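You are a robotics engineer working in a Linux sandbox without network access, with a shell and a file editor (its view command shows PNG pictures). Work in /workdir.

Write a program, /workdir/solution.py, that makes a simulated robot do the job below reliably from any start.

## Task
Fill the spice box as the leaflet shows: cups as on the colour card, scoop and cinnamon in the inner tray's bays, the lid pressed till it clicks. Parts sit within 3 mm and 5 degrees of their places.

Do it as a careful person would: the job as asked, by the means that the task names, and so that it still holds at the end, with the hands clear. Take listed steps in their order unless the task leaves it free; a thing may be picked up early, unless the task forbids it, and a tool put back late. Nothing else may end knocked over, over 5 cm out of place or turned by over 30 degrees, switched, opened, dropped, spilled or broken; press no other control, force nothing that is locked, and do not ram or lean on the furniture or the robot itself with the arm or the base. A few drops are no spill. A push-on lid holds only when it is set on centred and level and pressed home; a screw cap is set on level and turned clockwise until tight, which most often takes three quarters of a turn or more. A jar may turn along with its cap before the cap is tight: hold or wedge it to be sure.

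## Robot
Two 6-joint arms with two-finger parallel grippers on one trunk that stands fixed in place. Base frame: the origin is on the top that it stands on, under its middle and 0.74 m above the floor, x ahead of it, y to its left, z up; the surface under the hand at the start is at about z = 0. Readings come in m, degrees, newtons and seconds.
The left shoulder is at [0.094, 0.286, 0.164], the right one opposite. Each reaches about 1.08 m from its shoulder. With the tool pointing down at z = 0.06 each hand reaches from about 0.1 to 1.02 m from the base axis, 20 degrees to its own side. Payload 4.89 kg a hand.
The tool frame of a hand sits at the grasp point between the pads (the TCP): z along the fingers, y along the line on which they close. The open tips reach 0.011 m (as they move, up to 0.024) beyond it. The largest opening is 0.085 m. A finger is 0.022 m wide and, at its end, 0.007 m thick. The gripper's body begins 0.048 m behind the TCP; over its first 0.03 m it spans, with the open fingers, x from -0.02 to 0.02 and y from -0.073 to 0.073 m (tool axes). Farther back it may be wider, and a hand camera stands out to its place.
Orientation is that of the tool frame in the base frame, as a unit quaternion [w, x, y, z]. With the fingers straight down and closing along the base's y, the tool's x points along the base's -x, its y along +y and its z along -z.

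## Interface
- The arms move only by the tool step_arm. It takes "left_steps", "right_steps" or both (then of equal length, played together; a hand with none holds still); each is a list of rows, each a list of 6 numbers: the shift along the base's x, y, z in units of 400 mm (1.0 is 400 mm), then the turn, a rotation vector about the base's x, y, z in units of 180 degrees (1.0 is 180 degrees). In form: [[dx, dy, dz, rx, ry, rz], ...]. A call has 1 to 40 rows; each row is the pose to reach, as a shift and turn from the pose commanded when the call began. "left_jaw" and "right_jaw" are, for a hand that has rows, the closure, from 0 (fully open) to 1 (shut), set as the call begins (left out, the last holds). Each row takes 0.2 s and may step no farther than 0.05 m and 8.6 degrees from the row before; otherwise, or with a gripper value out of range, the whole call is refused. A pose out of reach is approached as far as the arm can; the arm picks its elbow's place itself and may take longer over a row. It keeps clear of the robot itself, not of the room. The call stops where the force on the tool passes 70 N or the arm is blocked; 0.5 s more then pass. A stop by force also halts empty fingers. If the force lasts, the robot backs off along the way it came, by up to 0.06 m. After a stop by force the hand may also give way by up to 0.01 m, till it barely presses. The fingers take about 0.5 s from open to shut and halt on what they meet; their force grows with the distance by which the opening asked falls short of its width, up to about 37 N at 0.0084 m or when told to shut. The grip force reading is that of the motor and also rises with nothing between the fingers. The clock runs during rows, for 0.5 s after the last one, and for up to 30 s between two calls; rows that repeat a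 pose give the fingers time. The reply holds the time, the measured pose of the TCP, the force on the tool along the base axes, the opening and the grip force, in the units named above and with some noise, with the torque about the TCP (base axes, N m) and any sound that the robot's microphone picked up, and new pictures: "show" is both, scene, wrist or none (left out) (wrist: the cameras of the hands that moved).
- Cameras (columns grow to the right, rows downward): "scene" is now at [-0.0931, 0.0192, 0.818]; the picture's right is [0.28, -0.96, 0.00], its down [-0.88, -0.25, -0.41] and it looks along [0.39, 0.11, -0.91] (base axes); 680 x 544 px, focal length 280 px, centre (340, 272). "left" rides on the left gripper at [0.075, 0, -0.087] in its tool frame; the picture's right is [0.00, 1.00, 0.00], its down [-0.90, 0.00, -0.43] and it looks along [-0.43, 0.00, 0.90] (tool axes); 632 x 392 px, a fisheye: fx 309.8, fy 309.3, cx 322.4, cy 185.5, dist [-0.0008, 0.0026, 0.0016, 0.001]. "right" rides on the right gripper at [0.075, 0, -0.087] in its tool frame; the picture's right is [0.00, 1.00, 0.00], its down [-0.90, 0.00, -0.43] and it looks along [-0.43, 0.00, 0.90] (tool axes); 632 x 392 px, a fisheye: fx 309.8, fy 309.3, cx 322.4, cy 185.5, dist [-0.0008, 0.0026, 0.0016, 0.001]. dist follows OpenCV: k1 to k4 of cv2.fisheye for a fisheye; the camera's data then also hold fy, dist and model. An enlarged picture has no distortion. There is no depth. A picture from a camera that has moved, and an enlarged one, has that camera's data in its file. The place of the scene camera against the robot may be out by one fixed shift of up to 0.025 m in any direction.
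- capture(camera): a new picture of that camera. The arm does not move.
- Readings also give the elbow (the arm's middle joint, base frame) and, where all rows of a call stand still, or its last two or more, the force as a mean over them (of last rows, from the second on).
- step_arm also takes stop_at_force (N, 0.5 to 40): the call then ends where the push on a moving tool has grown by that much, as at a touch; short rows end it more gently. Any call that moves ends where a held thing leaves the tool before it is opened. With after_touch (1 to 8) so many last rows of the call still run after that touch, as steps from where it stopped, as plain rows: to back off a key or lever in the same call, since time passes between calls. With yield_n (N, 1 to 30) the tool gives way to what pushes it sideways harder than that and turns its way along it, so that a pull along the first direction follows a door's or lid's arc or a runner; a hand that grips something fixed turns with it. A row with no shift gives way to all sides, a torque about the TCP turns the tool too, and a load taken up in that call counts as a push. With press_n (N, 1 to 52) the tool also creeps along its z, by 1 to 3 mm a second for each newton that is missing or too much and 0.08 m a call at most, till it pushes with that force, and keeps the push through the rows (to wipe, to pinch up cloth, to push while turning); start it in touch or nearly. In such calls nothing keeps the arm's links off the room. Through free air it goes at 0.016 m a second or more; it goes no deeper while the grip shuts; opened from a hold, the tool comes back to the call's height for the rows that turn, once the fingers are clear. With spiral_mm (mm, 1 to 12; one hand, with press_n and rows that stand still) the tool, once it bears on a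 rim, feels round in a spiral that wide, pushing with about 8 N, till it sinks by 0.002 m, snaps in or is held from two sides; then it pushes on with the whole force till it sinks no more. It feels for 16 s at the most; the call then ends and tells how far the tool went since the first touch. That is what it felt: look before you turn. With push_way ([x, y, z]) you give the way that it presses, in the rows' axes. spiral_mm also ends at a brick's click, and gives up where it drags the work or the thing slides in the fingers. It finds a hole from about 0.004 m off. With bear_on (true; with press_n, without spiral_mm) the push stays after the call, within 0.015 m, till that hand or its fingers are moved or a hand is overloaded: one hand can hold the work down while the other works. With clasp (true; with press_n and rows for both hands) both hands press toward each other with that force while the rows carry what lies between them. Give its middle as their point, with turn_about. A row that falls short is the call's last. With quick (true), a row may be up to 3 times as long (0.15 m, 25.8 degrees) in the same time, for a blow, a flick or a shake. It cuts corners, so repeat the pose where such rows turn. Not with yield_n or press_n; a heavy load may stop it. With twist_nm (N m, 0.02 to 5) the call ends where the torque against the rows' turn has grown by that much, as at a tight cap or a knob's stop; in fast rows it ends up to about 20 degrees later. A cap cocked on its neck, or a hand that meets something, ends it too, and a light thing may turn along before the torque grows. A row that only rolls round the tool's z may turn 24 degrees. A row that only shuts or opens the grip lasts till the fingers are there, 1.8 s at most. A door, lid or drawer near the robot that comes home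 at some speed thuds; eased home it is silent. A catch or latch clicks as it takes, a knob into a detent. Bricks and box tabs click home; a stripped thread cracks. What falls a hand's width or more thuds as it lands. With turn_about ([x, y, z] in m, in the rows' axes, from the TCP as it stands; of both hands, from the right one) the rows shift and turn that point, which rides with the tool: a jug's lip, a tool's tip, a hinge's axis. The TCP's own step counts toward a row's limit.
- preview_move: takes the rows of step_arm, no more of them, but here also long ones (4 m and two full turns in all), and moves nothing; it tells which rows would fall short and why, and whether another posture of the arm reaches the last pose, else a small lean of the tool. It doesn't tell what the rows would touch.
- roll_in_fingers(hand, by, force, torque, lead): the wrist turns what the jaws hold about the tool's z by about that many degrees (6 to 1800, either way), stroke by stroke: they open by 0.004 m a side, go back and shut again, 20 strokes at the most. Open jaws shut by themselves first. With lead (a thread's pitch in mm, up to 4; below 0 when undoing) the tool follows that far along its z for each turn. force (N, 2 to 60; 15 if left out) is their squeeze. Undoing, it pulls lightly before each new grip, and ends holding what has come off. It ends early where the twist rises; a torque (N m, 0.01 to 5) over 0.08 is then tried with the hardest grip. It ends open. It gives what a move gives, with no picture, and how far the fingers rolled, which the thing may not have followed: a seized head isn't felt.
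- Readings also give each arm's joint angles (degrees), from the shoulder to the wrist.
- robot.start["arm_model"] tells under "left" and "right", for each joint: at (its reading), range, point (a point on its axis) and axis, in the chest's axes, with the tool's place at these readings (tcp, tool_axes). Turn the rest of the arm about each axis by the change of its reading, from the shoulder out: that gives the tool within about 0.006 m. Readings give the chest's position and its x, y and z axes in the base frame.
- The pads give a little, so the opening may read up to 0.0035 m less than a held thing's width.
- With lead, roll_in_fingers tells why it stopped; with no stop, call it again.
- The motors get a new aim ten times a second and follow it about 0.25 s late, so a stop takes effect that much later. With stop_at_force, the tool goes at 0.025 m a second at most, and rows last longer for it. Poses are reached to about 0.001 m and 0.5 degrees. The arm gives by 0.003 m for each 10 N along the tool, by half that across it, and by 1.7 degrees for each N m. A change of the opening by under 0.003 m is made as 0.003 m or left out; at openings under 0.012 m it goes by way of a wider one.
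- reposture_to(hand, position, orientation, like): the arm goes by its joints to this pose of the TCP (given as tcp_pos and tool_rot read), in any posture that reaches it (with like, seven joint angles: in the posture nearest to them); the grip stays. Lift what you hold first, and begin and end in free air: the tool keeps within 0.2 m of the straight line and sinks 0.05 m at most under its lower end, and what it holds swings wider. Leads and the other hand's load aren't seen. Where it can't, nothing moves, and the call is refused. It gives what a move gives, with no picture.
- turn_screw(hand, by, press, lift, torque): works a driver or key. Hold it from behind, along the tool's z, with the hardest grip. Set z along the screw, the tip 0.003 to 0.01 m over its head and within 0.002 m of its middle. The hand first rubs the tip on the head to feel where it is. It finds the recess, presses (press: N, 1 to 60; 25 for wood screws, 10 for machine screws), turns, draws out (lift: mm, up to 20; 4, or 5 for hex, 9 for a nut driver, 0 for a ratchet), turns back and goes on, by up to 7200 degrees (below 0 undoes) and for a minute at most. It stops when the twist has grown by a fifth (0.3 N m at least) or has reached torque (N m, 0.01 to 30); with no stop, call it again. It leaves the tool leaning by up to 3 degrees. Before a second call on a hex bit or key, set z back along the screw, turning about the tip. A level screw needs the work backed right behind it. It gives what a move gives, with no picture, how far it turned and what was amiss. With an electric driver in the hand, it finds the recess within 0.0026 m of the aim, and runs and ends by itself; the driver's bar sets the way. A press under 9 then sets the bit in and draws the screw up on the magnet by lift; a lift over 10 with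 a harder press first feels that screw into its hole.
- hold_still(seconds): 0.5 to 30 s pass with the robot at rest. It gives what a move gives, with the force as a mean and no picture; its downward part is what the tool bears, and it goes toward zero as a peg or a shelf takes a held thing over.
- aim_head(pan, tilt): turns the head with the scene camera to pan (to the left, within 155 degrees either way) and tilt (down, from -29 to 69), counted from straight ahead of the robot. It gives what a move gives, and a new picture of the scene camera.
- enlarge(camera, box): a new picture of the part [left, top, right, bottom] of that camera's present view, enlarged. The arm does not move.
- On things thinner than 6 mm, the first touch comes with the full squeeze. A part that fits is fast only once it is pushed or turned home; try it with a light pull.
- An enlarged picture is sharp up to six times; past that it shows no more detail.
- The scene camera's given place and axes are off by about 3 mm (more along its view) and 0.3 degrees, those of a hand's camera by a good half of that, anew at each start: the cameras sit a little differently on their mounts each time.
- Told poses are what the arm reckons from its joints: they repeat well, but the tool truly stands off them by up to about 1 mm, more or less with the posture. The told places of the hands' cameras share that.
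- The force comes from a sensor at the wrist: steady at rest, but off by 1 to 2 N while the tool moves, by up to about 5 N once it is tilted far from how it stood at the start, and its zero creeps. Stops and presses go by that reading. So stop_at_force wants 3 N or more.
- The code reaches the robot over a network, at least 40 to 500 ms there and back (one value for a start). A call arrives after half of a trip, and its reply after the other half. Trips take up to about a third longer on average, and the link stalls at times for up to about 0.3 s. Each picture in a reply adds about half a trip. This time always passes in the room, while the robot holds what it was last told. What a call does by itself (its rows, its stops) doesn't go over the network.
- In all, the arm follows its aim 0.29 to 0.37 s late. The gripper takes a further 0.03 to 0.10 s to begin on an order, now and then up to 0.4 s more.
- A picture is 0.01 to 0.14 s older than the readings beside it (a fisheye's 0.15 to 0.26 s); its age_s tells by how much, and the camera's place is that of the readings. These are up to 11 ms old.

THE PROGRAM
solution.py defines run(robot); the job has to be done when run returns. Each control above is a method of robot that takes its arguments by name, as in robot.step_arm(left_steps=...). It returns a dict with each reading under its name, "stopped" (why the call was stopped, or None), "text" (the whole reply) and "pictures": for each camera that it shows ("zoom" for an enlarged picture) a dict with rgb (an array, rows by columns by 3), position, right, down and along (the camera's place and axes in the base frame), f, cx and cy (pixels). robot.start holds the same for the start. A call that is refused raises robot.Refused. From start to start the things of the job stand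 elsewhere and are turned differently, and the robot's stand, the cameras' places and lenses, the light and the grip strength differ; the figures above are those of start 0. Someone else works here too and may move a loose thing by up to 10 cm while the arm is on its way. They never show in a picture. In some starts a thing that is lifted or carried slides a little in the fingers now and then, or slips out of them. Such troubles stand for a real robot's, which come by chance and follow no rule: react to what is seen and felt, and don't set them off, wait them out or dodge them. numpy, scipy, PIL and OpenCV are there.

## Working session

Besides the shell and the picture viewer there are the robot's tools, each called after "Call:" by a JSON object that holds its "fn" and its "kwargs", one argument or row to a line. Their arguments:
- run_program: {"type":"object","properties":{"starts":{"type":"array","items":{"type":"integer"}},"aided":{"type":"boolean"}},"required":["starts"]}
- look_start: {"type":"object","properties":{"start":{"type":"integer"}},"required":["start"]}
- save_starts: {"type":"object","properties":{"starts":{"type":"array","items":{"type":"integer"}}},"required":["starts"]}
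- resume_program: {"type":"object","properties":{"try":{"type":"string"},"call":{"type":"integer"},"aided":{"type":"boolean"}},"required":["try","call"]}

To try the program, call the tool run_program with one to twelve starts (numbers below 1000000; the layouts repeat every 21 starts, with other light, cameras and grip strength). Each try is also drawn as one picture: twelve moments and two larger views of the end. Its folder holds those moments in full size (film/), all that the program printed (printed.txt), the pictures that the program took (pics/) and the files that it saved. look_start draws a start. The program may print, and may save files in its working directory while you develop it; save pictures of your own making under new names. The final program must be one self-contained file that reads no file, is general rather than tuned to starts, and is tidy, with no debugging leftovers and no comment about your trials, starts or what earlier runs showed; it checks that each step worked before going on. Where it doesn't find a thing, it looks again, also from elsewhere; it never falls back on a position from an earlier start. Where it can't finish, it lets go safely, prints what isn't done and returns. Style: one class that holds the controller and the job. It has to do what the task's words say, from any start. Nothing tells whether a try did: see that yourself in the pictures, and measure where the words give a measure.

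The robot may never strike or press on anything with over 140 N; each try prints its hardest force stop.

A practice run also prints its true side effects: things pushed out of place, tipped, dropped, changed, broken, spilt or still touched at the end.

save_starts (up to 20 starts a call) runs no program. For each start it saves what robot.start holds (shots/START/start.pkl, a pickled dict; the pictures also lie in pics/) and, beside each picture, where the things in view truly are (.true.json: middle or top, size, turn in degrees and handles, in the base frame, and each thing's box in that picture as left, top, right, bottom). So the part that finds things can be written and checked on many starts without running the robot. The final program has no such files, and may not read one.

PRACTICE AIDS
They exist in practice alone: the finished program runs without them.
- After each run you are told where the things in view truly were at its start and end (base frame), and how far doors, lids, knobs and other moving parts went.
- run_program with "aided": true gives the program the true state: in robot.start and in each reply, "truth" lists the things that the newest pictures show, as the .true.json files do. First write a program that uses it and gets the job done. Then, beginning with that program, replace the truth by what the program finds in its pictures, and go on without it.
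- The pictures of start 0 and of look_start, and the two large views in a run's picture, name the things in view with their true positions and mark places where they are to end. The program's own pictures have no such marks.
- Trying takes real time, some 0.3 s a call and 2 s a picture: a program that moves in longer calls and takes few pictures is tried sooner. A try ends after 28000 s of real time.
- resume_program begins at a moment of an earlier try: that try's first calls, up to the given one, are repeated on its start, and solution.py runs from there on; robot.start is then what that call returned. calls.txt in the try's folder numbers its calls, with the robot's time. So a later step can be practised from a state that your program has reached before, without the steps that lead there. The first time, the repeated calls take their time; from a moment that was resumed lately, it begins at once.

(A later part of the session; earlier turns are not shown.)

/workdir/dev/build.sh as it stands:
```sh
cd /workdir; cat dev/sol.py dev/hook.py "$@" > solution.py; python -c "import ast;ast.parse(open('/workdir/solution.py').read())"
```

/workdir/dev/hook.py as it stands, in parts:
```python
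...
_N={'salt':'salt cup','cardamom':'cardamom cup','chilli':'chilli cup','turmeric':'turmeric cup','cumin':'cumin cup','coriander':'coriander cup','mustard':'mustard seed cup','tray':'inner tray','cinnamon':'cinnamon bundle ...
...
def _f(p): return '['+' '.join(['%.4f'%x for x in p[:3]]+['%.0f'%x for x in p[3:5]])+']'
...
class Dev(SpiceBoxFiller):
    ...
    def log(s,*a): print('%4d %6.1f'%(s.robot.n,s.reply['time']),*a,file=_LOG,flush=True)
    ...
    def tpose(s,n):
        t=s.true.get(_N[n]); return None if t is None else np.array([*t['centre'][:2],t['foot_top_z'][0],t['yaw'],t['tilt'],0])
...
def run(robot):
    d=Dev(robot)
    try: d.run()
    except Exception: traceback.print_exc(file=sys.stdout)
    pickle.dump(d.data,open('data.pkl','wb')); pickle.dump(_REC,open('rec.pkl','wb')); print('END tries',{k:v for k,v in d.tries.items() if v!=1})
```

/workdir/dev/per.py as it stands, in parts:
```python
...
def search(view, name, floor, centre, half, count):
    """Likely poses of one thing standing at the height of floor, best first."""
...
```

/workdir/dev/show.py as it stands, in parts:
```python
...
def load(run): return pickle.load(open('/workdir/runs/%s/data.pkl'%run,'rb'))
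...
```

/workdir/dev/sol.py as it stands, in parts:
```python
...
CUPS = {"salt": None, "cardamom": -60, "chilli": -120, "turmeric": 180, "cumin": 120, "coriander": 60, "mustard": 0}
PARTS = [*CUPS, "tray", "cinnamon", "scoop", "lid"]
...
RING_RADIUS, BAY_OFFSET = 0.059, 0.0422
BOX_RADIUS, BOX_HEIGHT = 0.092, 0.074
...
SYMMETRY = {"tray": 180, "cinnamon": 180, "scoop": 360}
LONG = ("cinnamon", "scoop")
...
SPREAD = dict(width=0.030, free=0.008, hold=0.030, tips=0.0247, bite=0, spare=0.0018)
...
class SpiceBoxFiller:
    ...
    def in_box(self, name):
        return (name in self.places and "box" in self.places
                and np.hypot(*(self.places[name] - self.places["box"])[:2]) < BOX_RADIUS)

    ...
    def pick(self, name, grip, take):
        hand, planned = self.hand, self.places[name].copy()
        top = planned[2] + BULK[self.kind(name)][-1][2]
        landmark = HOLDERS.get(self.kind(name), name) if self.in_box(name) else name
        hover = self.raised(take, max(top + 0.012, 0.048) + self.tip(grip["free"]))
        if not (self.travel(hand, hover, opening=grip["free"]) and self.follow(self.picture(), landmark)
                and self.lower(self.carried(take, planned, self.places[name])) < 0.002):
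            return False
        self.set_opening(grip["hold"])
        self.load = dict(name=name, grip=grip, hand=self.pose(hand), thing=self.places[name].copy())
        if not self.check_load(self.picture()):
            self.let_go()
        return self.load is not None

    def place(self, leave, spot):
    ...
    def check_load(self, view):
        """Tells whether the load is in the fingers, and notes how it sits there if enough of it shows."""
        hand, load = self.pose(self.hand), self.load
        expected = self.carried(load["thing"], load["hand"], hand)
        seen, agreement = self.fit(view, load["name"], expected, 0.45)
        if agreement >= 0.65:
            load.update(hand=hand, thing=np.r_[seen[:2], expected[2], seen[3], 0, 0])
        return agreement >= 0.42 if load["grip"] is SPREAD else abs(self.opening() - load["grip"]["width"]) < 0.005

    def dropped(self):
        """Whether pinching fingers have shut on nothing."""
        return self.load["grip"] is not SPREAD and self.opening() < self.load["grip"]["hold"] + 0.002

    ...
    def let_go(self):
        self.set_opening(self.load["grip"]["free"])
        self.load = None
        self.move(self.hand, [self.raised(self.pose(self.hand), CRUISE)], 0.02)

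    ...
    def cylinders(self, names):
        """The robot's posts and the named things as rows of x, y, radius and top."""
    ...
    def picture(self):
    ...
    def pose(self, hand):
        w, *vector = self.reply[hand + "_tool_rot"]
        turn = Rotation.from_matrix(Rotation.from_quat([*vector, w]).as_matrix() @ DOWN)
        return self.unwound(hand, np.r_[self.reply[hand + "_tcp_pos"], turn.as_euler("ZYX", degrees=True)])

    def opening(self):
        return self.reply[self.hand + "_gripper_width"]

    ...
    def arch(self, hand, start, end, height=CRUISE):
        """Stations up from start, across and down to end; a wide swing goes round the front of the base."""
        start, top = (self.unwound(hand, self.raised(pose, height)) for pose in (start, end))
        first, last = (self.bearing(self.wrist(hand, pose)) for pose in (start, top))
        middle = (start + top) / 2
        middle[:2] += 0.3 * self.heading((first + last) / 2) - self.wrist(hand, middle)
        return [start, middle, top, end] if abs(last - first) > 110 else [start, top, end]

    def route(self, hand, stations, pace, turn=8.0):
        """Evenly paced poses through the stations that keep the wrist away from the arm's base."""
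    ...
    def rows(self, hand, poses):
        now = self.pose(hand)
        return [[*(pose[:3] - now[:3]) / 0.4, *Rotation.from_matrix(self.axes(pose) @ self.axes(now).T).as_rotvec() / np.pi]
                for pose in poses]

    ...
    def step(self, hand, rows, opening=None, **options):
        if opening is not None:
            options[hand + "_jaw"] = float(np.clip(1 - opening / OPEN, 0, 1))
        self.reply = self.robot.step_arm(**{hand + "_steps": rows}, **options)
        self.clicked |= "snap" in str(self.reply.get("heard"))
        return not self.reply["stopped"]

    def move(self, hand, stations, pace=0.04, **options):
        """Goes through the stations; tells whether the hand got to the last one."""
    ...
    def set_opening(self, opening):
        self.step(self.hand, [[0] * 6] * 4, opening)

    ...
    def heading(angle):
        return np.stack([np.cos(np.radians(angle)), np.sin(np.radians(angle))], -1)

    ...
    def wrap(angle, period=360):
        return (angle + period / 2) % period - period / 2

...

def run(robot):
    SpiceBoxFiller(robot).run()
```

```bash
cd /workdir; python - <<'EOF'
p='/workdir/dev/sol.py'; s=open(p).read()
def rep(a,b):
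    global s
    assert s.count(a)==1,(s.count(a),a)
    s=s.replace(a,b)
rep('''        if not self.check_load(self.picture()):
            self.let_go()
        return self.load is not None
''','''        if abs(self.opening() - grip["width"]) > 0.005:
            self.let_go()
            return False
        self.check_load(self.picture())
        return True
''')
rep('''        return agreement >= 0.42 if load["grip"] is SPREAD else abs(self.opening() - load["grip"]["width"]) < 0.005
''','''        return agreement >= 0.42 if load["grip"] is SPREAD else not self.dropped()
''')
open(p,'w').write(s)
p='/workdir/dev/hook.py'; s=open(p).read()
rep('''def run(robot):
    d=Dev(robot)
''','''    def score(s):
        b=s.tpose('box')
        if b is None: return ''
        out=[]
        for n in PARTS:
            t=s.tpose(n)
            if t is None: out.append(n+'?'); continue
            g=b[:2]+(RING_RADIUS*s.heading(CUPS[n]) if CUPS.get(n) is not None else [BAY_OFFSET*(1 if n=='cinnamon' else -1),0] if n in LONG else 0)
            out.append('%.1f'%(np.hypot(*(t[:2]-g))*1e3)+('/%d'%s.wrap(t[3]+90,SYMMETRY[n]) if n in SYMMETRY else '')+('T%d'%t[4] if t[4]>1 else ''))
        return ' '.join(out)
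def run(robot):
    d=Dev(robot)
''')
rep("print('END tries',{k:v for k,v in d.tries.items() if v!=1})","print('END',d.score(),{k[:4]:v for k,v in d.tries.items() if v>2})")
open(p,'w').write(s)
EOF
cat > dev/inject.py <<'EOF'

# ---- dev: lets things drop on purpose, to practise the recovery
import os,re
_S=int(re.search(r'start(\d+)',os.getcwd()).group(1)) if re.search(r'start(\d+)',os.getcwd()) else 0
_Dev=Dev
class Dev(_Dev):
    rng=None
    def carry(s,leave):
        n=s.load['name']
        if s.rng is None:
            s.rng=np.random.default_rng(int(abs(s.robot.start['left_tcp_pos'][0]*1e4+s.robot.start['right_tcp_pos'][1]*1e7)))
            s.todo=[['tray','cinnamon','scoop','lid'],['cinnamon','scoop','lid'],['lid'],['scoop','lid']][s.rng.integers(4)]
        if n not in s.todo or sys._getframe(1).f_code.co_name!='place' or np.hypot(*(leave-s.places['box'])[:2])>.1: return super().carry(leave)
        s.todo.remove(n); hand,start=s.hand,s.pose(s.hand)
        height=BOX_HEIGHT+0.016+s.load['hand'][2]-s.load['thing'][2]
        s.move(hand,[start+[0,0,.012,0,0,0]],.006)
        P=s.route(hand,s.arch(hand,s.pose(hand),np.r_[leave[:2],height,leave[3:]],height),.028)
        ob=s.cylinders([o for o in s.places if o!=n and not s.in_box(o) or o=='box'])[3:]; size=.085 if n in('tray','lid') else .02
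        over=[i for i,p in enumerate(P) if i>2 and (np.hypot(*(p[:2]-ob[:,:2]).T)-ob[:,2]).min()<size]
        k=max(2,over[int(s.rng.random()**1.5*len(over))]-1)
        s.step(hand,s.rows(hand,P[:k]))
        s.step(hand,s.rows(hand,[P[k]+[.004,0,0,0,0,0]]*3),s.load['grip']['free']); s.set_opening(s.load['grip']['hold'])
        t=s.true[_N[n]]; s.log('INJECT',n,_f(P[k]),t['centre'],t['yaw'],'tilt',t['tilt'],t['foot_top_z'],'from box %.3f'%np.hypot(*(np.array(t['centre'][:2])-s.tpose('box')[:2]))); return False
EOF
sh dev/build.sh dev/inject.py; grep -n "^def run" solution.py; python -c "
import json;print(json.load(open('/workdir/shots/0/pics/000_scene.true.json')))" | cut -c1-1500
```

```text
872:def run(robot):
965:def run(robot):
{'time_s': 0.0, 'things': [{'name': 'spice box', 'centre': [0.273, 0.119, 0.037], 'size': [0.186, 0.186, 0.074], 'yaw': -95.0, 'tilt': 0, 'foot_top_z': [0.0, 0.074], 'box': [306, 233, 367, 296]}, {'name': 'salt cup', 'centre': [0.455, 0.379, 0.019], 'size': [0.056, 0.056, 0.038], 'yaw': 13.0, 'tilt': 0, 'foot_top_z': [0.0, 0.038], 'box': [271, 194, 289, 212]}, {'name': 'turmeric cup', 'centre': [0.439, 0.511, 0.019], 'size': [0.056, 0.056, 0.038], 'yaw': 155.0, 'tilt': 0, 'foot_top_z': [0.0, 0.038], 'box': [234, 189, 253, 207]}, {'name': 'chilli cup', 'centre': [0.466, 0.179, 0.019], 'size': [0.056, 0.056, 0.038], 'yaw': -10.0, 'tilt': 0, 'foot_top_z': [0.0, 0.038], 'box': [328, 204, 344, 223]}, {'name': 'cardamom cup', 'centre': [0.294, 0.419, 0.019], 'size': [0.056, 0.056, 0.038], 'yaw': -36.0, 'tilt': 0, 'foot_top_z': [0.0, 0.038], 'box': [241, 228, 261, 248]}, {'name': 'mustard seed cup', 'centre': [0.466, 0.278, 0.019], 'size': [0.056, 0.056, 0.038], 'yaw': 59.0, 'tilt': 0, 'foot_top_z': [0.0, 0.038], 'box': [300, 198, 316, 216]}, {'name':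 'coriander cup', 'centre': [0.251, 0.31, 0.019], 'size': [0.056, 0.056, 0.038], 'yaw': -68.0, 'tilt': 0, 'foot_top_z': [0.0, 0.038], 'box': [268, 247, 287, 267]}, {'name': 'cumin cup', 'centre': [0.111, 0.28, 0.019], 'size': [0.056, 0.056, 0.038], 'yaw': 176.0, 'tilt': 0, 'foot_top_z': [0.0, 0.038]}, {'name': 'inner tray', 'centre': [0.175, -0.142, 0.014], 'size': [0.174, 0.174, 0.027], 'yaw': 11.0, 'tilt': 0, 'foot_top_z': [0.0, 0.027
```

Call:
{"fn": "run_program", "kwargs": {
  "starts": [25,42,44,45,47,49,50,55,56,57,58,59],
  "aided": true
}}

```text
start 25: the program ran to its end; ended at 581 s after 380 calls; force stops 0; side effects: none; picture: runs/023_start25/film.png
truly, at the start (base frame, m): spice box middle [0.298, 0.1, 0.037], turned -90.0 degrees; salt cup middle [0.294, 0.276, 0.019], turned 70.0 degrees; turmeric cup middle [0.257, 0.591, 0.019], turned -16.0 degrees; chilli cup middle [0.421, 0.422, 0.019], turned -140.0 degrees; cardamom cup middle [0.445, 0.283, 0.019], turned -105.0 degrees; mustard seed cup middle [0.31, 0.434, 0.019], turned -102.0 degrees; coriander cup middle [0.196, 0.332, 0.019], turned 116.0 degrees; cumin cup middle [0.143, 0.199, 0.019], turned 125.0 degrees; inner tray middle [0.206, -0.146, 0.014], turned 175.0 degrees; spice scoop middle [0.251, -0.312, 0.007], turned 100.0 degrees; cinnamon bundle middle [0.515, -0.26, 0.009], turned -24.0 degrees; spice box lid middle [0.447, -0.089, 0.02], turned -94.0 degrees; colour card middle [0.682, -0.085, 0.124], turned -90.0 degrees; spice box leaflet middle [0.644, 0.299, 0.133], turned -85.0 degrees
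truly, at the end (base frame, m): spice box middle [0.298, 0.1, 0.037], turned -90.0 degrees; salt cup middle [0.299, 0.099, 0.023], turned 70.0 degrees; turmeric cup middle [0.239, 0.1, 0.023], turned -17.0 degrees; chilli cup middle [0.27, 0.048, 0.023], turned -154.0 degrees; cardamom cup middle [0.329, 0.048, 0.023], turned -120.0 degrees; mustard seed cup middle [0.358, 0.1, 0.023], turned -103.0 degrees; coriander cup middle [0.329, 0.15, 0.023], turned 56.0 degrees; cumin cup middle [0.27, 0.151, 0.023], turned 124.0 degrees; inner tray middle [0.3, 0.1, 0.056], turned -90.0 degrees; spice scoop middle [0.251, -0.312, 0.007], turned 100.0 degrees; cinnamon bundle middle [0.421, -0.261, 0.009], turned -23.0 degrees; spice box lid middle [0.447, -0.089, 0.02], turned -94.0 degrees
Stopped: row 1 steps farther than a row can; nothing moved. Not done: cinnamon, scoop, lid.
END 1.4 1.8 1.8 0.0 1.5 1.9 1.0 2.0/0 369.9/67 412.0/-170 240.7 {'salt': 3, 'cori': 3}

start 42: the program ran to its end; ended at 422 s after 327 calls; force stops 0; side effects: none; picture: runs/023_start42/film.png
truly, at the start (base frame, m): spice box middle [0.273, 0.119, 0.037], turned -95.0 degrees; salt cup middle [0.455, 0.379, 0.019], turned 13.0 degrees; turmeric cup middle [0.439, 0.511, 0.019], turned 155.0 degrees; chilli cup middle [0.466, 0.179, 0.019], turned -10.0 degrees; cardamom cup middle [0.294, 0.419, 0.019], turned -36.0 degrees; mustard seed cup middle [0.466, 0.278, 0.019], turned 59.0 degrees; coriander cup middle [0.251, 0.31, 0.019], turned -68.0 degrees; inner tray middle [0.175, -0.142, 0.014], turned 11.0 degrees; spice scoop middle [0.479, -0.249, 0.007], turned 157.0 degrees; cinnamon bundle middle [0.424, -0.153, 0.009], turned -165.0 degrees;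 spice box lid middle [0.473, 0.01, 0.02], turned -90.0 degrees; spice box leaflet middle [0.662, 0.347, 0.133], turned -89.0 degrees; colour card middle [0.682, -0.035, 0.124], turned -90.0 degrees
truly, at the end (base frame, m): spice box middle [0.273, 0.119, 0.037], turned -95.0 degrees; salt cup middle [0.273, 0.12, 0.023], turned 14.0 degrees; turmeric cup middle [0.214, 0.119, 0.023], turned 156.0 degrees; chilli cup middle [0.243, 0.067, 0.023], turned -10.0 degrees; cardamom cup middle [0.303, 0.069, 0.023], turned -37.0 degrees; mustard seed cup middle [0.333, 0.12, 0.023], turned 75.0 degrees; coriander cup middle [0.303, 0.169, 0.023], turned -84.0 degrees; cumin cup middle [0.244, 0.169, 0.023], turned 102.0 degrees; inner tray middle [0.22, -0.1, 0.014], turned 10.0 degrees; spice scoop middle [0.479, -0.249, 0.007], turned 157.0 degrees; cinnamon bundle middle [0.424, -0.153, 0.009], turned -165.0 degrees; spice box lid middle [0.473, 0.01, 0.02], turned -90.0 degrees
Stopped: row 1 steps farther than a row can; nothing moved. Not done: tray, cinnamon, scoop, lid.
END 1.0 1.2 1.0 0.0 1.2 1.2 1.4 225.3/-80 293.0/-75 443.9/-113 227.8 {}

start 44: the program ran to its end; ended at 669 s after 447 calls; force stops 0; side effects: none; picture: runs/023_start44/film.png
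truly, at the start (base frame, m): spice box middle [0.206, 0.13, 0.037], turned 168.0 degrees; salt cup middle [0.39, 0.125, 0.019], turned -56.0 degrees; turmeric cup middle [0.292, 0.567, 0.019], turned -151.0 degrees; chilli cup middle [0.439, 0.248, 0.019], turned 149.0 degrees; cardamom cup middle [0.388, 0.457, 0.019], turned 83.0 degrees; mustard seed cup middle [0.31, 0.362, 0.019], turned 167.0 degrees; coriander cup middle [0.21, 0.349, 0.019], turned -106.0 degrees; cumin cup middle [0.216, 0.464, 0.019], turned 110.0 degrees; inner tray middle [0.176, -0.117, 0.014], turned 85.0 degrees; spice scoop middle [0.238, -0.351, 0.007], turned -44.0 degrees; cinnamon bundle middle [0.398, -0.24, 0.009], turned -16.0 degrees; spice box lid middle [0.456, -0.043, 0.02], turned -92.0 degrees; colour card middle [0.682, -0.085, 0.124], turned -90.0 degrees; spice box leaflet middle [0.64, 0.294, 0.133], turned -87.0 degrees
truly, at the end (base frame, m): spice box middle [0.206, 0.13, 0.037], turned 168.0 degrees; salt cup middle [0.206, 0.129, 0.023], turned -72.0 degrees; turmeric cup middle [0.146, 0.13, 0.023], turned -151.0 degrees; chilli cup middle [0.177, 0.078, 0.023], turned 149.0 degrees; cardamom cup middle [0.236, 0.079, 0.023], turned 68.0 degrees; mustard seed cup middle [0.266, 0.13, 0.023], turned -178.0 degrees; coriander cup middle [0.235, 0.18, 0.023], turned -165.0 degrees; cumin cup middle [0.177, 0.182, 0.023], turned 95.0 degrees; inner tray middle [0.207, 0.13, 0.056], turned 90.0 degrees; spice scoop middle [0.164, 0.131, 0.052], turned -91.0 degrees; cinnamon bundle middle [0.249, 0.129, 0.054], turned 90.0 degrees; spice box lid middle [0.36, -0.039, 0.02], turned -91.0 degrees
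Stopped: row 1 steps farther than a row can; nothing moved. Not done: lid.
END 1.0 0.5 1.0 1.0 1.0 1.2 1.0 1.0/0 1.3/0 1.0/-1 228.6 {'salt': 3}

start 45: the program ran to its end; ended at 685 s after 528 calls; force stops 0; side effects: none; picture: runs/023_start45/film.png
truly, at the start (base frame, m): spice box middle [0.286, 0.109, 0.037], turned -88.0 degrees; salt cup middle [0.372, 0.453, 0.019], turned 177.0 degrees; turmeric cup middle [0.218, 0.413, 0.019], turned 118.0 degrees; chilli cup middle [0.478, 0.461, 0.019], turned 154.0 degrees; cardamom cup middle [0.475, 0.188, 0.019], turned 65.0 degrees; mustard seed cup middle [0.442, 0.327, 0.019], turned -73.0 degrees; coriander cup middle [0.242, 0.309, 0.019], turned 54.0 degrees; cumin cup middle [0.126, 0.27, 0.019], turned -46.0 degrees; inner tray middle [0.167, -0.106, 0.014], turned -85.0 degrees; spice scoop middle [0.093, -0.267, 0.007], turned 4.0 degrees; cinnamon bundle middle [0.374, -0.291, 0.009], turned -83.0 degrees; spice box lid middle [0.455, -0.119, 0.02], turned -91.0 degrees; colour card middle [0.682, -0.085, 0.124], turned -90.0 degrees
truly, at the end (base frame, m): spice box middle [0.286, 0.109, 0.037], turned -88.0 degrees; salt cup middle [0.287, 0.108, 0.023], turned 177.0 degrees; turmeric cup middle [0.228, 0.108, 0.023], turned 134.0 degrees; chilli cup middle [0.258, 0.058, 0.023], turned -161.0 degrees; cardamom cup middle [0.316, 0.057, 0.023], turned 68.0 degrees; mustard seed cup middle [0.346, 0.108, 0.023], turned -73.0 degrees; coriander cup middle [0.316, 0.16, 0.023], turned -23.0 degrees; cumin cup middle [0.257, 0.159, 0.023], turned -32.0 degrees; inner tray middle [0.288, 0.108, 0.056], turned -90.0 degrees; spice scoop middle [0.246, 0.108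, 0.052], turned -90.0 degrees; cinnamon bundle middle [0.33, 0.109, 0.054], turned -90.0 degrees; spice box lid middle [0.36, -0.12, 0.02], turned -92.0 degrees
Stopped: row 1 steps farther than a row can; nothing moved. Not done: lid.
END 1.4 1.0 1.5 1.4 1.2 0.5 1.4 2.2/0 1.8/0 2.4/0 240.7 {'turm': 3}

start 47: the program ran to its end; ended at 426 s after 275 calls; force stops 0; side effects: none; picture: runs/023_start47/film.png
truly, at the start (base frame, m): spice box middle [0.298, 0.05, 0.037], turned -90.0 degrees; salt cup middle [0.078, 0.087, 0.019], turned -34.0 degrees; turmeric cup middle [0.251, 0.278, 0.019], turned 90.0 degrees; chilli cup middle [0.435, 0.359, 0.019], turned 65.0 degrees; cardamom cup middle [0.09, 0.213, 0.019], turned 92.0 degrees; mustard seed cup middle [0.344, 0.46, 0.019], turned 124.0 degrees; coriander cup middle [0.37, 0.24, 0.019], turned 155.0 degrees; cumin cup middle [0.444, 0.058, 0.019], turned -3.0 degrees; inner tray middle [0.275, -0.192, 0.014], turned -89.0 degrees; spice scoop middle [0.246, -0.389, 0.007], turned -149.0 degrees; cinnamon bundle middle [0.129, -0.055, 0.009], turned 149.0 degrees; spice box lid middle [0.473, -0.09, 0.02], turned -90.0 degrees; spice box leaflet middle [0.611, 0.341, 0.133], turned -84.0 degrees; colour card middle [0.678, -0.037, 0.124], turned -90.0 degrees
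truly, at the end (base frame, m): spice box middle [0.298, 0.05, 0.037], turned -90.0 degrees; salt cup middle [0.299, 0.049, 0.023], turned 42.0 degrees; turmeric cup middle [0.239, 0.05, 0.023], turned 118.0 degrees; chilli cup middle [0.268, -0.001, 0.023], turned 65.0 degrees; cardamom cup middle [0.328, -0.002, 0.023], turned 93.0 degrees; mustard seed cup middle [0.357, 0.05, 0.023], turned 123.0 degrees; coriander cup middle [0.328, 0.101, 0.023], turned 140.0 degrees; cumin cup middle [0.269, 0.101, 0.023], turned -34.0 degrees; inner tray middle [0.32, -0.242, 0.014], turned -90.0 degrees; spice scoop middle [0.246, -0.389, 0.007], turned -149.0 degrees; cinnamon bundle middle [0.129, -0.055, 0.009], turned 149.0 degrees; spice box lid middle [0.473, -0.09, 0.02], turned -90.0 degrees
Stopped: row 1 steps farther than a row can; nothing moved. Not done: tray, cinnamon, scoop, lid.
END 1.4 1.0 0.5 0.0 0.5 0.5 0.0 292.8/0 235.9/59 439.1/-59 224.1 {}

start 49: the program ran to its end; ended at 521 s after 406 calls; force stops 0; side effects: none; picture: runs/023_start49/film.png
truly, at the start (base frame, m): spice box middle [0.222, 0.11, 0.037], turned 174.0 degrees; salt cup middle [0.44, 0.535, 0.019], turned -162.0 degrees; turmeric cup middle [0.344, 0.559, 0.019], turned 97.0 degrees; chilli cup middle [0.454, 0.426, 0.019], turned -149.0 degrees; cardamom cup middle [0.261, 0.449, 0.019], turned 42.0 degrees; mustard seed cup middle [0.125, 0.263, 0.019], turned 8.0 degrees; coriander cup middle [0.343, 0.287, 0.019], turned -58.0 degrees; cumin cup middle [0.199, 0.348, 0.019], turned -81.0 degrees; inner tray middle [0.459, -0.257, 0.014], turned -101.0 degrees; spice scoop middle [0.191, -0.171, 0.007], turned -35.0 degrees; cinnamon bundle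 middle [0.175, -0.064, 0.009], turned 122.0 degrees; spice box lid middle [0.453, -0.016, 0.02], turned -99.0 degrees; colour card middle [0.682, -0.035, 0.124], turned -90.0 degrees; spice box leaflet middle [0.662, 0.356, 0.133], turned -90.0 degrees
truly, at the end (base frame, m): spice box middle [0.222, 0.11, 0.037], turned 174.0 degrees; salt cup middle [0.223, 0.108, 0.023], turned -161.0 degrees; turmeric cup middle [0.164, 0.11, 0.023], turned 97.0 degrees; chilli cup middle [0.192, 0.058, 0.023], turned -148.0 degrees; cardamom cup middle [0.253, 0.058, 0.023], turned 42.0 degrees; mustard seed cup middle [0.282, 0.11, 0.023], turned 53.0 degrees; coriander cup middle [0.251, 0.16, 0.023], turned -58.0 degrees; cumin cup middle [0.194, 0.16, 0.023], turned -96.0 degrees; inner tray middle [0.381, -0.259, 0.014], turned -101.0 degrees; spice scoop middle [0.191, -0.171, 0.007], turned -35.0 degrees; cinnamon bundle middle [0.175, -0.064, 0.009], turned 122.0 degrees; spice box lid middle [0.453, -0.016, 0.02], turned -99.0 degrees
Stopped: row 1 steps farther than a row can; nothing moved. Not done: tray, cinnamon, scoop, lid.
END 2.2 1.8 1.0 1.0 1.9 1.2 1.0 401.8/-11 195.5/32 281.2/55 263.1 {'chil': 3}

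start 50: the program ran to its end; ended at 694 s after 460 calls; force stops 0; side effects: none; picture: runs/023_start50/film.png
truly, at the start (base frame, m): spice box middle [0.204, 0.045, 0.037], turned 84.0 degrees; salt cup middle [0.276, 0.202, 0.019], turned 176.0 degrees; turmeric cup middle [0.416, 0.473, 0.019], turned 67.0 degrees; chilli cup middle [0.332, 0.348, 0.019], turned -125.0 degrees; cardamom cup middle [0.197, 0.374, 0.019], turned 39.0 degrees; mustard seed cup middle [0.45, 0.143, 0.019], turned 154.0 degrees; coriander cup middle [0.111, 0.215, 0.019], turned 50.0 degrees; cumin cup middle [0.456, 0.302, 0.019], turned 17.0 degrees; inner tray middle [0.201, -0.209, 0.014], turned -13.0 degrees; spice scoop middle [0.185, -0.391, 0.007], turned 49.0 degrees; cinnamon bundle middle [0.471, -0.331, 0.009], turned 61.0 degrees; spice box lid middle [0.446, -0.113, 0.02], turned -91.0 degrees; spice box leaflet middle [0.64, 0.291, 0.133], turned -86.0 degrees; colour card middle [0.682, -0.085, 0.124], turned -90.0 degrees
truly, at the end (base frame, m): spice box middle [0.204, 0.045, 0.037], turned 84.0 degrees; salt cup middle [0.205, 0.043, 0.023], turned 175.0 degrees; turmeric cup middle [0.146, 0.046, 0.023], turned 5.0 degrees; chilli cup middle [0.173, -0.007, 0.023], turned -170.0 degrees; cardamom cup middle [0.234, -0.007, 0.023], turned -8.0 degrees; mustard seed cup middle [0.264, 0.045, 0.023], turned -176.0 degrees; coriander cup middle [0.233, 0.095, 0.023], turned 21.0 degrees; cumin cup middle [0.175, 0.095, 0.023], turned 3.0 degrees; inner tray middle [0.205, 0.045, 0.056], turned -90.0 degrees; spice scoop middle [0.32, -0.4, 0.007], turned 49.0 degrees; cinnamon bundle middle [0.248, 0.045, 0.054], turned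 89.0 degrees; spice box lid middle [0.446, -0.113, 0.02], turned -91.0 degrees
Stopped: row 1 steps farther than a row can; nothing moved. Not done: scoop, lid.
END 2.2 1.0 1.8 1.4 1.2 1.2 1.0 1.0/0 1.8/-1 472.3/139 289.0 {'salt': 4, 'card': 3}

start 55: the program ran to its end; ended at 534 s after 333 calls; force stops 0; side effects: none; picture: runs/023_start55/film.png
truly, at the start (base frame, m): spice box middle [0.292, 0.069, 0.037], turned -94.0 degrees; salt cup middle [0.116, 0.096, 0.019], turned -130.0 degrees; turmeric cup middle [0.25, 0.566, 0.019], turned -161.0 degrees; chilli cup middle [0.445, 0.477, 0.019], turned 159.0 degrees; cardamom cup middle [0.382, 0.265, 0.019], turned -107.0 degrees; mustard seed cup middle [0.073, 0.213, 0.019], turned -19.0 degrees; coriander cup middle [0.415, 0.371, 0.019], turned -66.0 degrees; cumin cup middle [0.469, 0.145, 0.019], turned 98.0 degrees; inner tray middle [0.174, -0.155, 0.014], turned -99.0 degrees; spice scoop middle [0.487, -0.287, 0.007], turned 115.0 degrees; cinnamon bundle middle [0.316, -0.183, 0.009], turned -71.0 degrees; spice box lid middle [0.473, -0.04, 0.02], turned -90.0 degrees; colour card middle [0.682, -0.085, 0.124], turned -90.0 degrees; spice box leaflet middle [0.649, 0.333, 0.133], turned -89.0 degrees
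truly, at the end (base frame, m): spice box middle [0.292, 0.069, 0.037], turned -94.0 degrees; salt cup middle [0.293, 0.07, 0.023], turned -113.0 degrees; turmeric cup middle [0.233, 0.07, 0.023], turned 171.0 degrees; chilli cup middle [0.262, 0.018, 0.023], turned 159.0 degrees; cardamom cup middle [0.323, 0.017, 0.023], turned -107.0 degrees; mustard seed cup middle [0.353, 0.071, 0.023], turned 26.0 degrees; coriander cup middle [0.321, 0.121, 0.023], turned -20.0 degrees; cumin cup middle [0.264, 0.122, 0.023], turned 68.0 degrees; inner tray middle [0.292, 0.07, 0.056], turned -90.0 degrees; spice scoop middle [0.487, -0.287, 0.007], turned 115.0 degrees; cinnamon bundle middle [0.341, -0.24, 0.009], turned -71.0 degrees; spice box lid middle [0.473, -0.04, 0.02], turned -90.0 degrees
Stopped: row 1 steps farther than a row can; nothing moved. Not done: cinnamon, scoop, lid.
END 1.4 1.8 0.5 1.0 2.4 1.0 2.8 1.0/0 309.1/19 427.8/-155 211.3 {}

start 56: the program ran to its end; ended at 592 s after 447 calls; force stops 0; side effects: none; picture: runs/023_start56/film.png
truly, at the start (base frame, m): spice box middle [0.298, 0.1, 0.037], turned -90.0 degrees; salt cup middle [0.327, 0.316, 0.019], turned -115.0 degrees; chilli cup middle [0.477, 0.068, 0.019], turned 89.0 degrees; cardamom cup middle [0.446, 0.181, 0.019], turned 3.0 degrees; mustard seed cup middle [0.228, 0.379, 0.019], turned -92.0 degrees; coriander cup middle [0.441, 0.37, 0.019], turned -148.0 degrees; cumin cup middle [0.103, 0.044, 0.019], turned -169.0 degrees; inner tray middle [0.211, -0.133, 0.014], turned 58.0 degrees; spice scoop middle [0.19, -0.312, 0.007], turned 124.0 degrees; cinnamon bundle middle [0.296, -0.342, 0.009], turned 42.0 degrees; spice box lid middle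 [0.467, -0.085, 0.02], turned -86.0 degrees; spice box leaflet middle [0.647, 0.355, 0.133], turned -97.0 degrees; colour card middle [0.682, -0.085, 0.124], turned -90.0 degrees
truly, at the end (base frame, m): spice box middle [0.298, 0.1, 0.037], turned -90.0 degrees; salt cup middle [0.3, 0.101, 0.023], turned -116.0 degrees; turmeric cup middle [0.238, 0.101, 0.023], turned -145.0 degrees; chilli cup middle [0.269, 0.047, 0.023], turned 13.0 degrees; cardamom cup middle [0.328, 0.048, 0.023], turned 4.0 degrees; mustard seed cup middle [0.357, 0.101, 0.023], turned -92.0 degrees; coriander cup middle [0.327, 0.151, 0.023], turned -87.0 degrees; cumin cup middle [0.268, 0.151, 0.023], turned -79.0 degrees; inner tray middle [0.299, 0.099, 0.056], turned 90.0 degrees; spice scoop middle [0.341, -0.279, 0.007], turned 171.0 degrees; cinnamon bundle middle [0.341, 0.1, 0.054], turned 90.0 degrees; spice box lid middle [0.467, -0.085, 0.02], turned -86.0 degrees
Stopped: row 1 steps farther than a row can; nothing moved. Not done: scoop, lid.
END 2.2 1.0 2.0 1.4 0.5 0.5 1.0 1.4/0 0.8/0 388.5/-99 250.6 {'turm': 4}

start 57: the program ran to its end; ended at 481 s after 361 calls; force stops 0; side effects: none; picture: runs/023_start57/film.png
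truly, at the start (base frame, m): spice box middle [0.237, 0.152, 0.037], turned -91.0 degrees; salt cup middle [0.195, 0.31, 0.019], turned -118.0 degrees; turmeric cup middle [0.312, 0.522, 0.019], turned -26.0 degrees; chilli cup middle [0.196, 0.402, 0.019], turned 127.0 degrees; cardamom cup middle [0.373, 0.614, 0.019], turned -74.0 degrees; mustard seed cup middle [0.289, 0.385, 0.019], turned -152.0 degrees; coriander cup middle [0.427, 0.312, 0.019], turned 119.0 degrees; cumin cup middle [0.173, 0.51, 0.019], turned -105.0 degrees; inner tray middle [0.192, -0.095, 0.014], turned 173.0 degrees; spice scoop middle [0.043, -0.258, 0.007], turned 179.0 degrees; cinnamon bundle middle [0.283, -0.28, 0.009], turned 150.0 degrees; spice box lid middle [0.423, 0.01, 0.02], turned -90.0 degrees; colour card middle [0.632, -0.035, 0.124], turned -90.0 degrees; spice box leaflet middle [0.6, 0.388, 0.133], turned -96.0 degrees
truly, at the end (base frame, m): spice box middle [0.237, 0.152, 0.037], turned -91.0 degrees; salt cup middle [0.238, 0.151, 0.023], turned -164.0 degrees; turmeric cup middle [0.178, 0.151, 0.023], turned -26.0 degrees; chilli cup middle [0.209, 0.101, 0.023], turned -142.0 degrees; cardamom cup middle [0.267, 0.101, 0.023], turned -75.0 degrees; mustard seed cup middle [0.297, 0.152, 0.023], turned -151.0 degrees; coriander cup middle [0.267, 0.203, 0.023], turned 120.0 degrees; cumin cup middle [0.207, 0.204, 0.023], turned -105.0 degrees; inner tray middle [0.24, -0.141, 0.014], turned 173.0 degrees; spice scoop middle [0.043, -0.258, 0.007], turned 179.0 degrees; cinnamon bundle middle [0.283, -0.28, 0.009], turned 150.0 degrees; spice box lid middle [0.423, 0.01, 0.02], turned -90.0 degrees
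Stopped: row 1 steps farther than a row can; nothing moved. Not done: tray, cinnamon, scoop, lid.
END 1.4 0.5 1.5 1.0 1.0 0.5 1.0 293.0/83 432.0/60 437.2/-91 234.0 {}

start 58: the program ran to its end; ended at 548 s after 339 calls; force stops 0; side effects: none; picture: runs/023_start58/film.png
truly, at the start (base frame, m): spice box middle [0.28, 0.027, 0.037], turned -101.0 degrees; salt cup middle [0.35, 0.196, 0.019], turned 26.0 degrees; turmeric cup middle [0.356, 0.385, 0.019], turned -62.0 degrees; chilli cup middle [0.347, 0.277, 0.019], turned 90.0 degrees; cardamom cup middle [0.236, 0.43, 0.019], turned -27.0 degrees; mustard seed cup middle [0.409, 0.507, 0.019], turned -16.0 degrees; coriander cup middle [0.193, 0.336, 0.019], turned 24.0 degrees; cumin cup middle [0.462, 0.115, 0.019], turned 52.0 degrees; inner tray middle [0.242, -0.212, 0.014], turned -20.0 degrees; spice scoop middle [0.22, -0.411, 0.007], turned 23.0 degrees; cinnamon bundle middle [0.196, -0.501, 0.009], turned -94.0 degrees; spice box lid middle [0.473, -0.14, 0.02], turned -90.0 degrees; colour card middle [0.682, -0.185, 0.124], turned -90.0 degrees; spice box leaflet middle [0.646, 0.207, 0.133], turned -96.0 degrees
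truly, at the end (base frame, m): spice box middle [0.28, 0.027, 0.037], turned -101.0 degrees; salt cup middle [0.281, 0.027, 0.023], turned 26.0 degrees; turmeric cup middle [0.222, 0.027, 0.023], turned -63.0 degrees; chilli cup middle [0.251, -0.026, 0.023], turned 75.0 degrees; cardamom cup middle [0.31, -0.023, 0.023], turned 18.0 degrees; mustard seed cup middle [0.34, 0.027, 0.023], turned -15.0 degrees; coriander cup middle [0.311, 0.077, 0.023], turned -6.0 degrees; cumin cup middle [0.251, 0.078, 0.023], turned 43.0 degrees; inner tray middle [0.18, -0.178, 0.014], turned -20.0 degrees; spice scoop middle [0.22, -0.411, 0.007], turned 23.0 degrees; cinnamon bundle middle [0.196, -0.501, 0.009], turned -94.0 degrees; spice box lid middle [0.473, -0.14, 0.02], turned -90.0 degrees; colour card middle [0.682, -0.185, 0.124], turned -90.0 degrees
Stopped: row 1 steps farther than a row can; nothing moved. Not done: tray, cinnamon, scoop, lid.
END 1.0 1.2 2.0 1.0 0.5 1.9 1.0 228.1/70 542.9/-4 438.4/113 255.2 {}

start 59: the program ran to its end; ended at 628 s after 350 calls; force stops 0; side effects: none; picture: runs/023_start59/film.png
truly, at the start (base frame, m): spice box middle [0.217, 0.132, 0.037], turned 3.0 degrees; salt cup middle [0.386, 0.123, 0.019], turned 154.0 degrees; turmeric cup middle [0.455, 0.469, 0.019], turned -55.0 degrees; chilli cup middle [0.15, 0.309, 0.019], turned 127.0 degrees; cardamom cup middle [0.477, 0.191, 0.019], turned 113.0 degrees; mustard seed cup middle [0.051, 0.214, 0.019], turned -26.0 degrees; coriander cup middle [0.331, 0.392, 0.019], turned -18.0 degrees; cumin cup middle [0.38, 0.252, 0.019], turned 106.0 degrees; inner tray middle [0.229, -0.124, 0.014], turned -97.0 degrees; spice scoop middle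 [0.419, -0.302, 0.007], turned 30.0 degrees; cinnamon bundle middle [0.541, -0.317, 0.009], turned -14.0 degrees; spice box lid middle [0.473, -0.04, 0.02], turned -90.0 degrees; colour card middle [0.682, -0.085, 0.124], turned -90.0 degrees; spice box leaflet middle [0.651, 0.333, 0.133], turned -88.0 degrees
truly, at the end (base frame, m): spice box middle [0.164, 0.127, 0.037], turned 4.0 degrees; salt cup middle [0.165, 0.127, 0.023], turned 153.0 degrees; turmeric cup middle [0.105, 0.128, 0.023], turned -55.0 degrees; chilli cup middle [0.134, 0.077, 0.023], turned -172.0 degrees; cardamom cup middle [0.193, 0.076, 0.023], turned 113.0 degrees; mustard seed cup middle [0.224, 0.127, 0.023], turned 3.0 degrees; coriander cup middle [0.193, 0.178, 0.023], turned -78.0 degrees; cumin cup middle [0.134, 0.179, 0.023], turned 76.0 degrees; inner tray middle [0.18, -0.162, 0.014], turned -97.0 degrees; spice scoop middle [0.419, -0.302, 0.007], turned 30.0 degrees; cinnamon bundle middle [0.541, -0.317, 0.009], turned -14.0 degrees; spice box lid middle [0.473, -0.04, 0.02], turned -90.0 degrees
Stopped: row 1 steps farther than a row can; nothing moved. Not done: tray, cinnamon, scoop, lid.
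END 1.0 0.5 1.2 1.0 1.0 0.5 1.0 289.4/-7 556.1/76 521.9/120 351.2 {}
```

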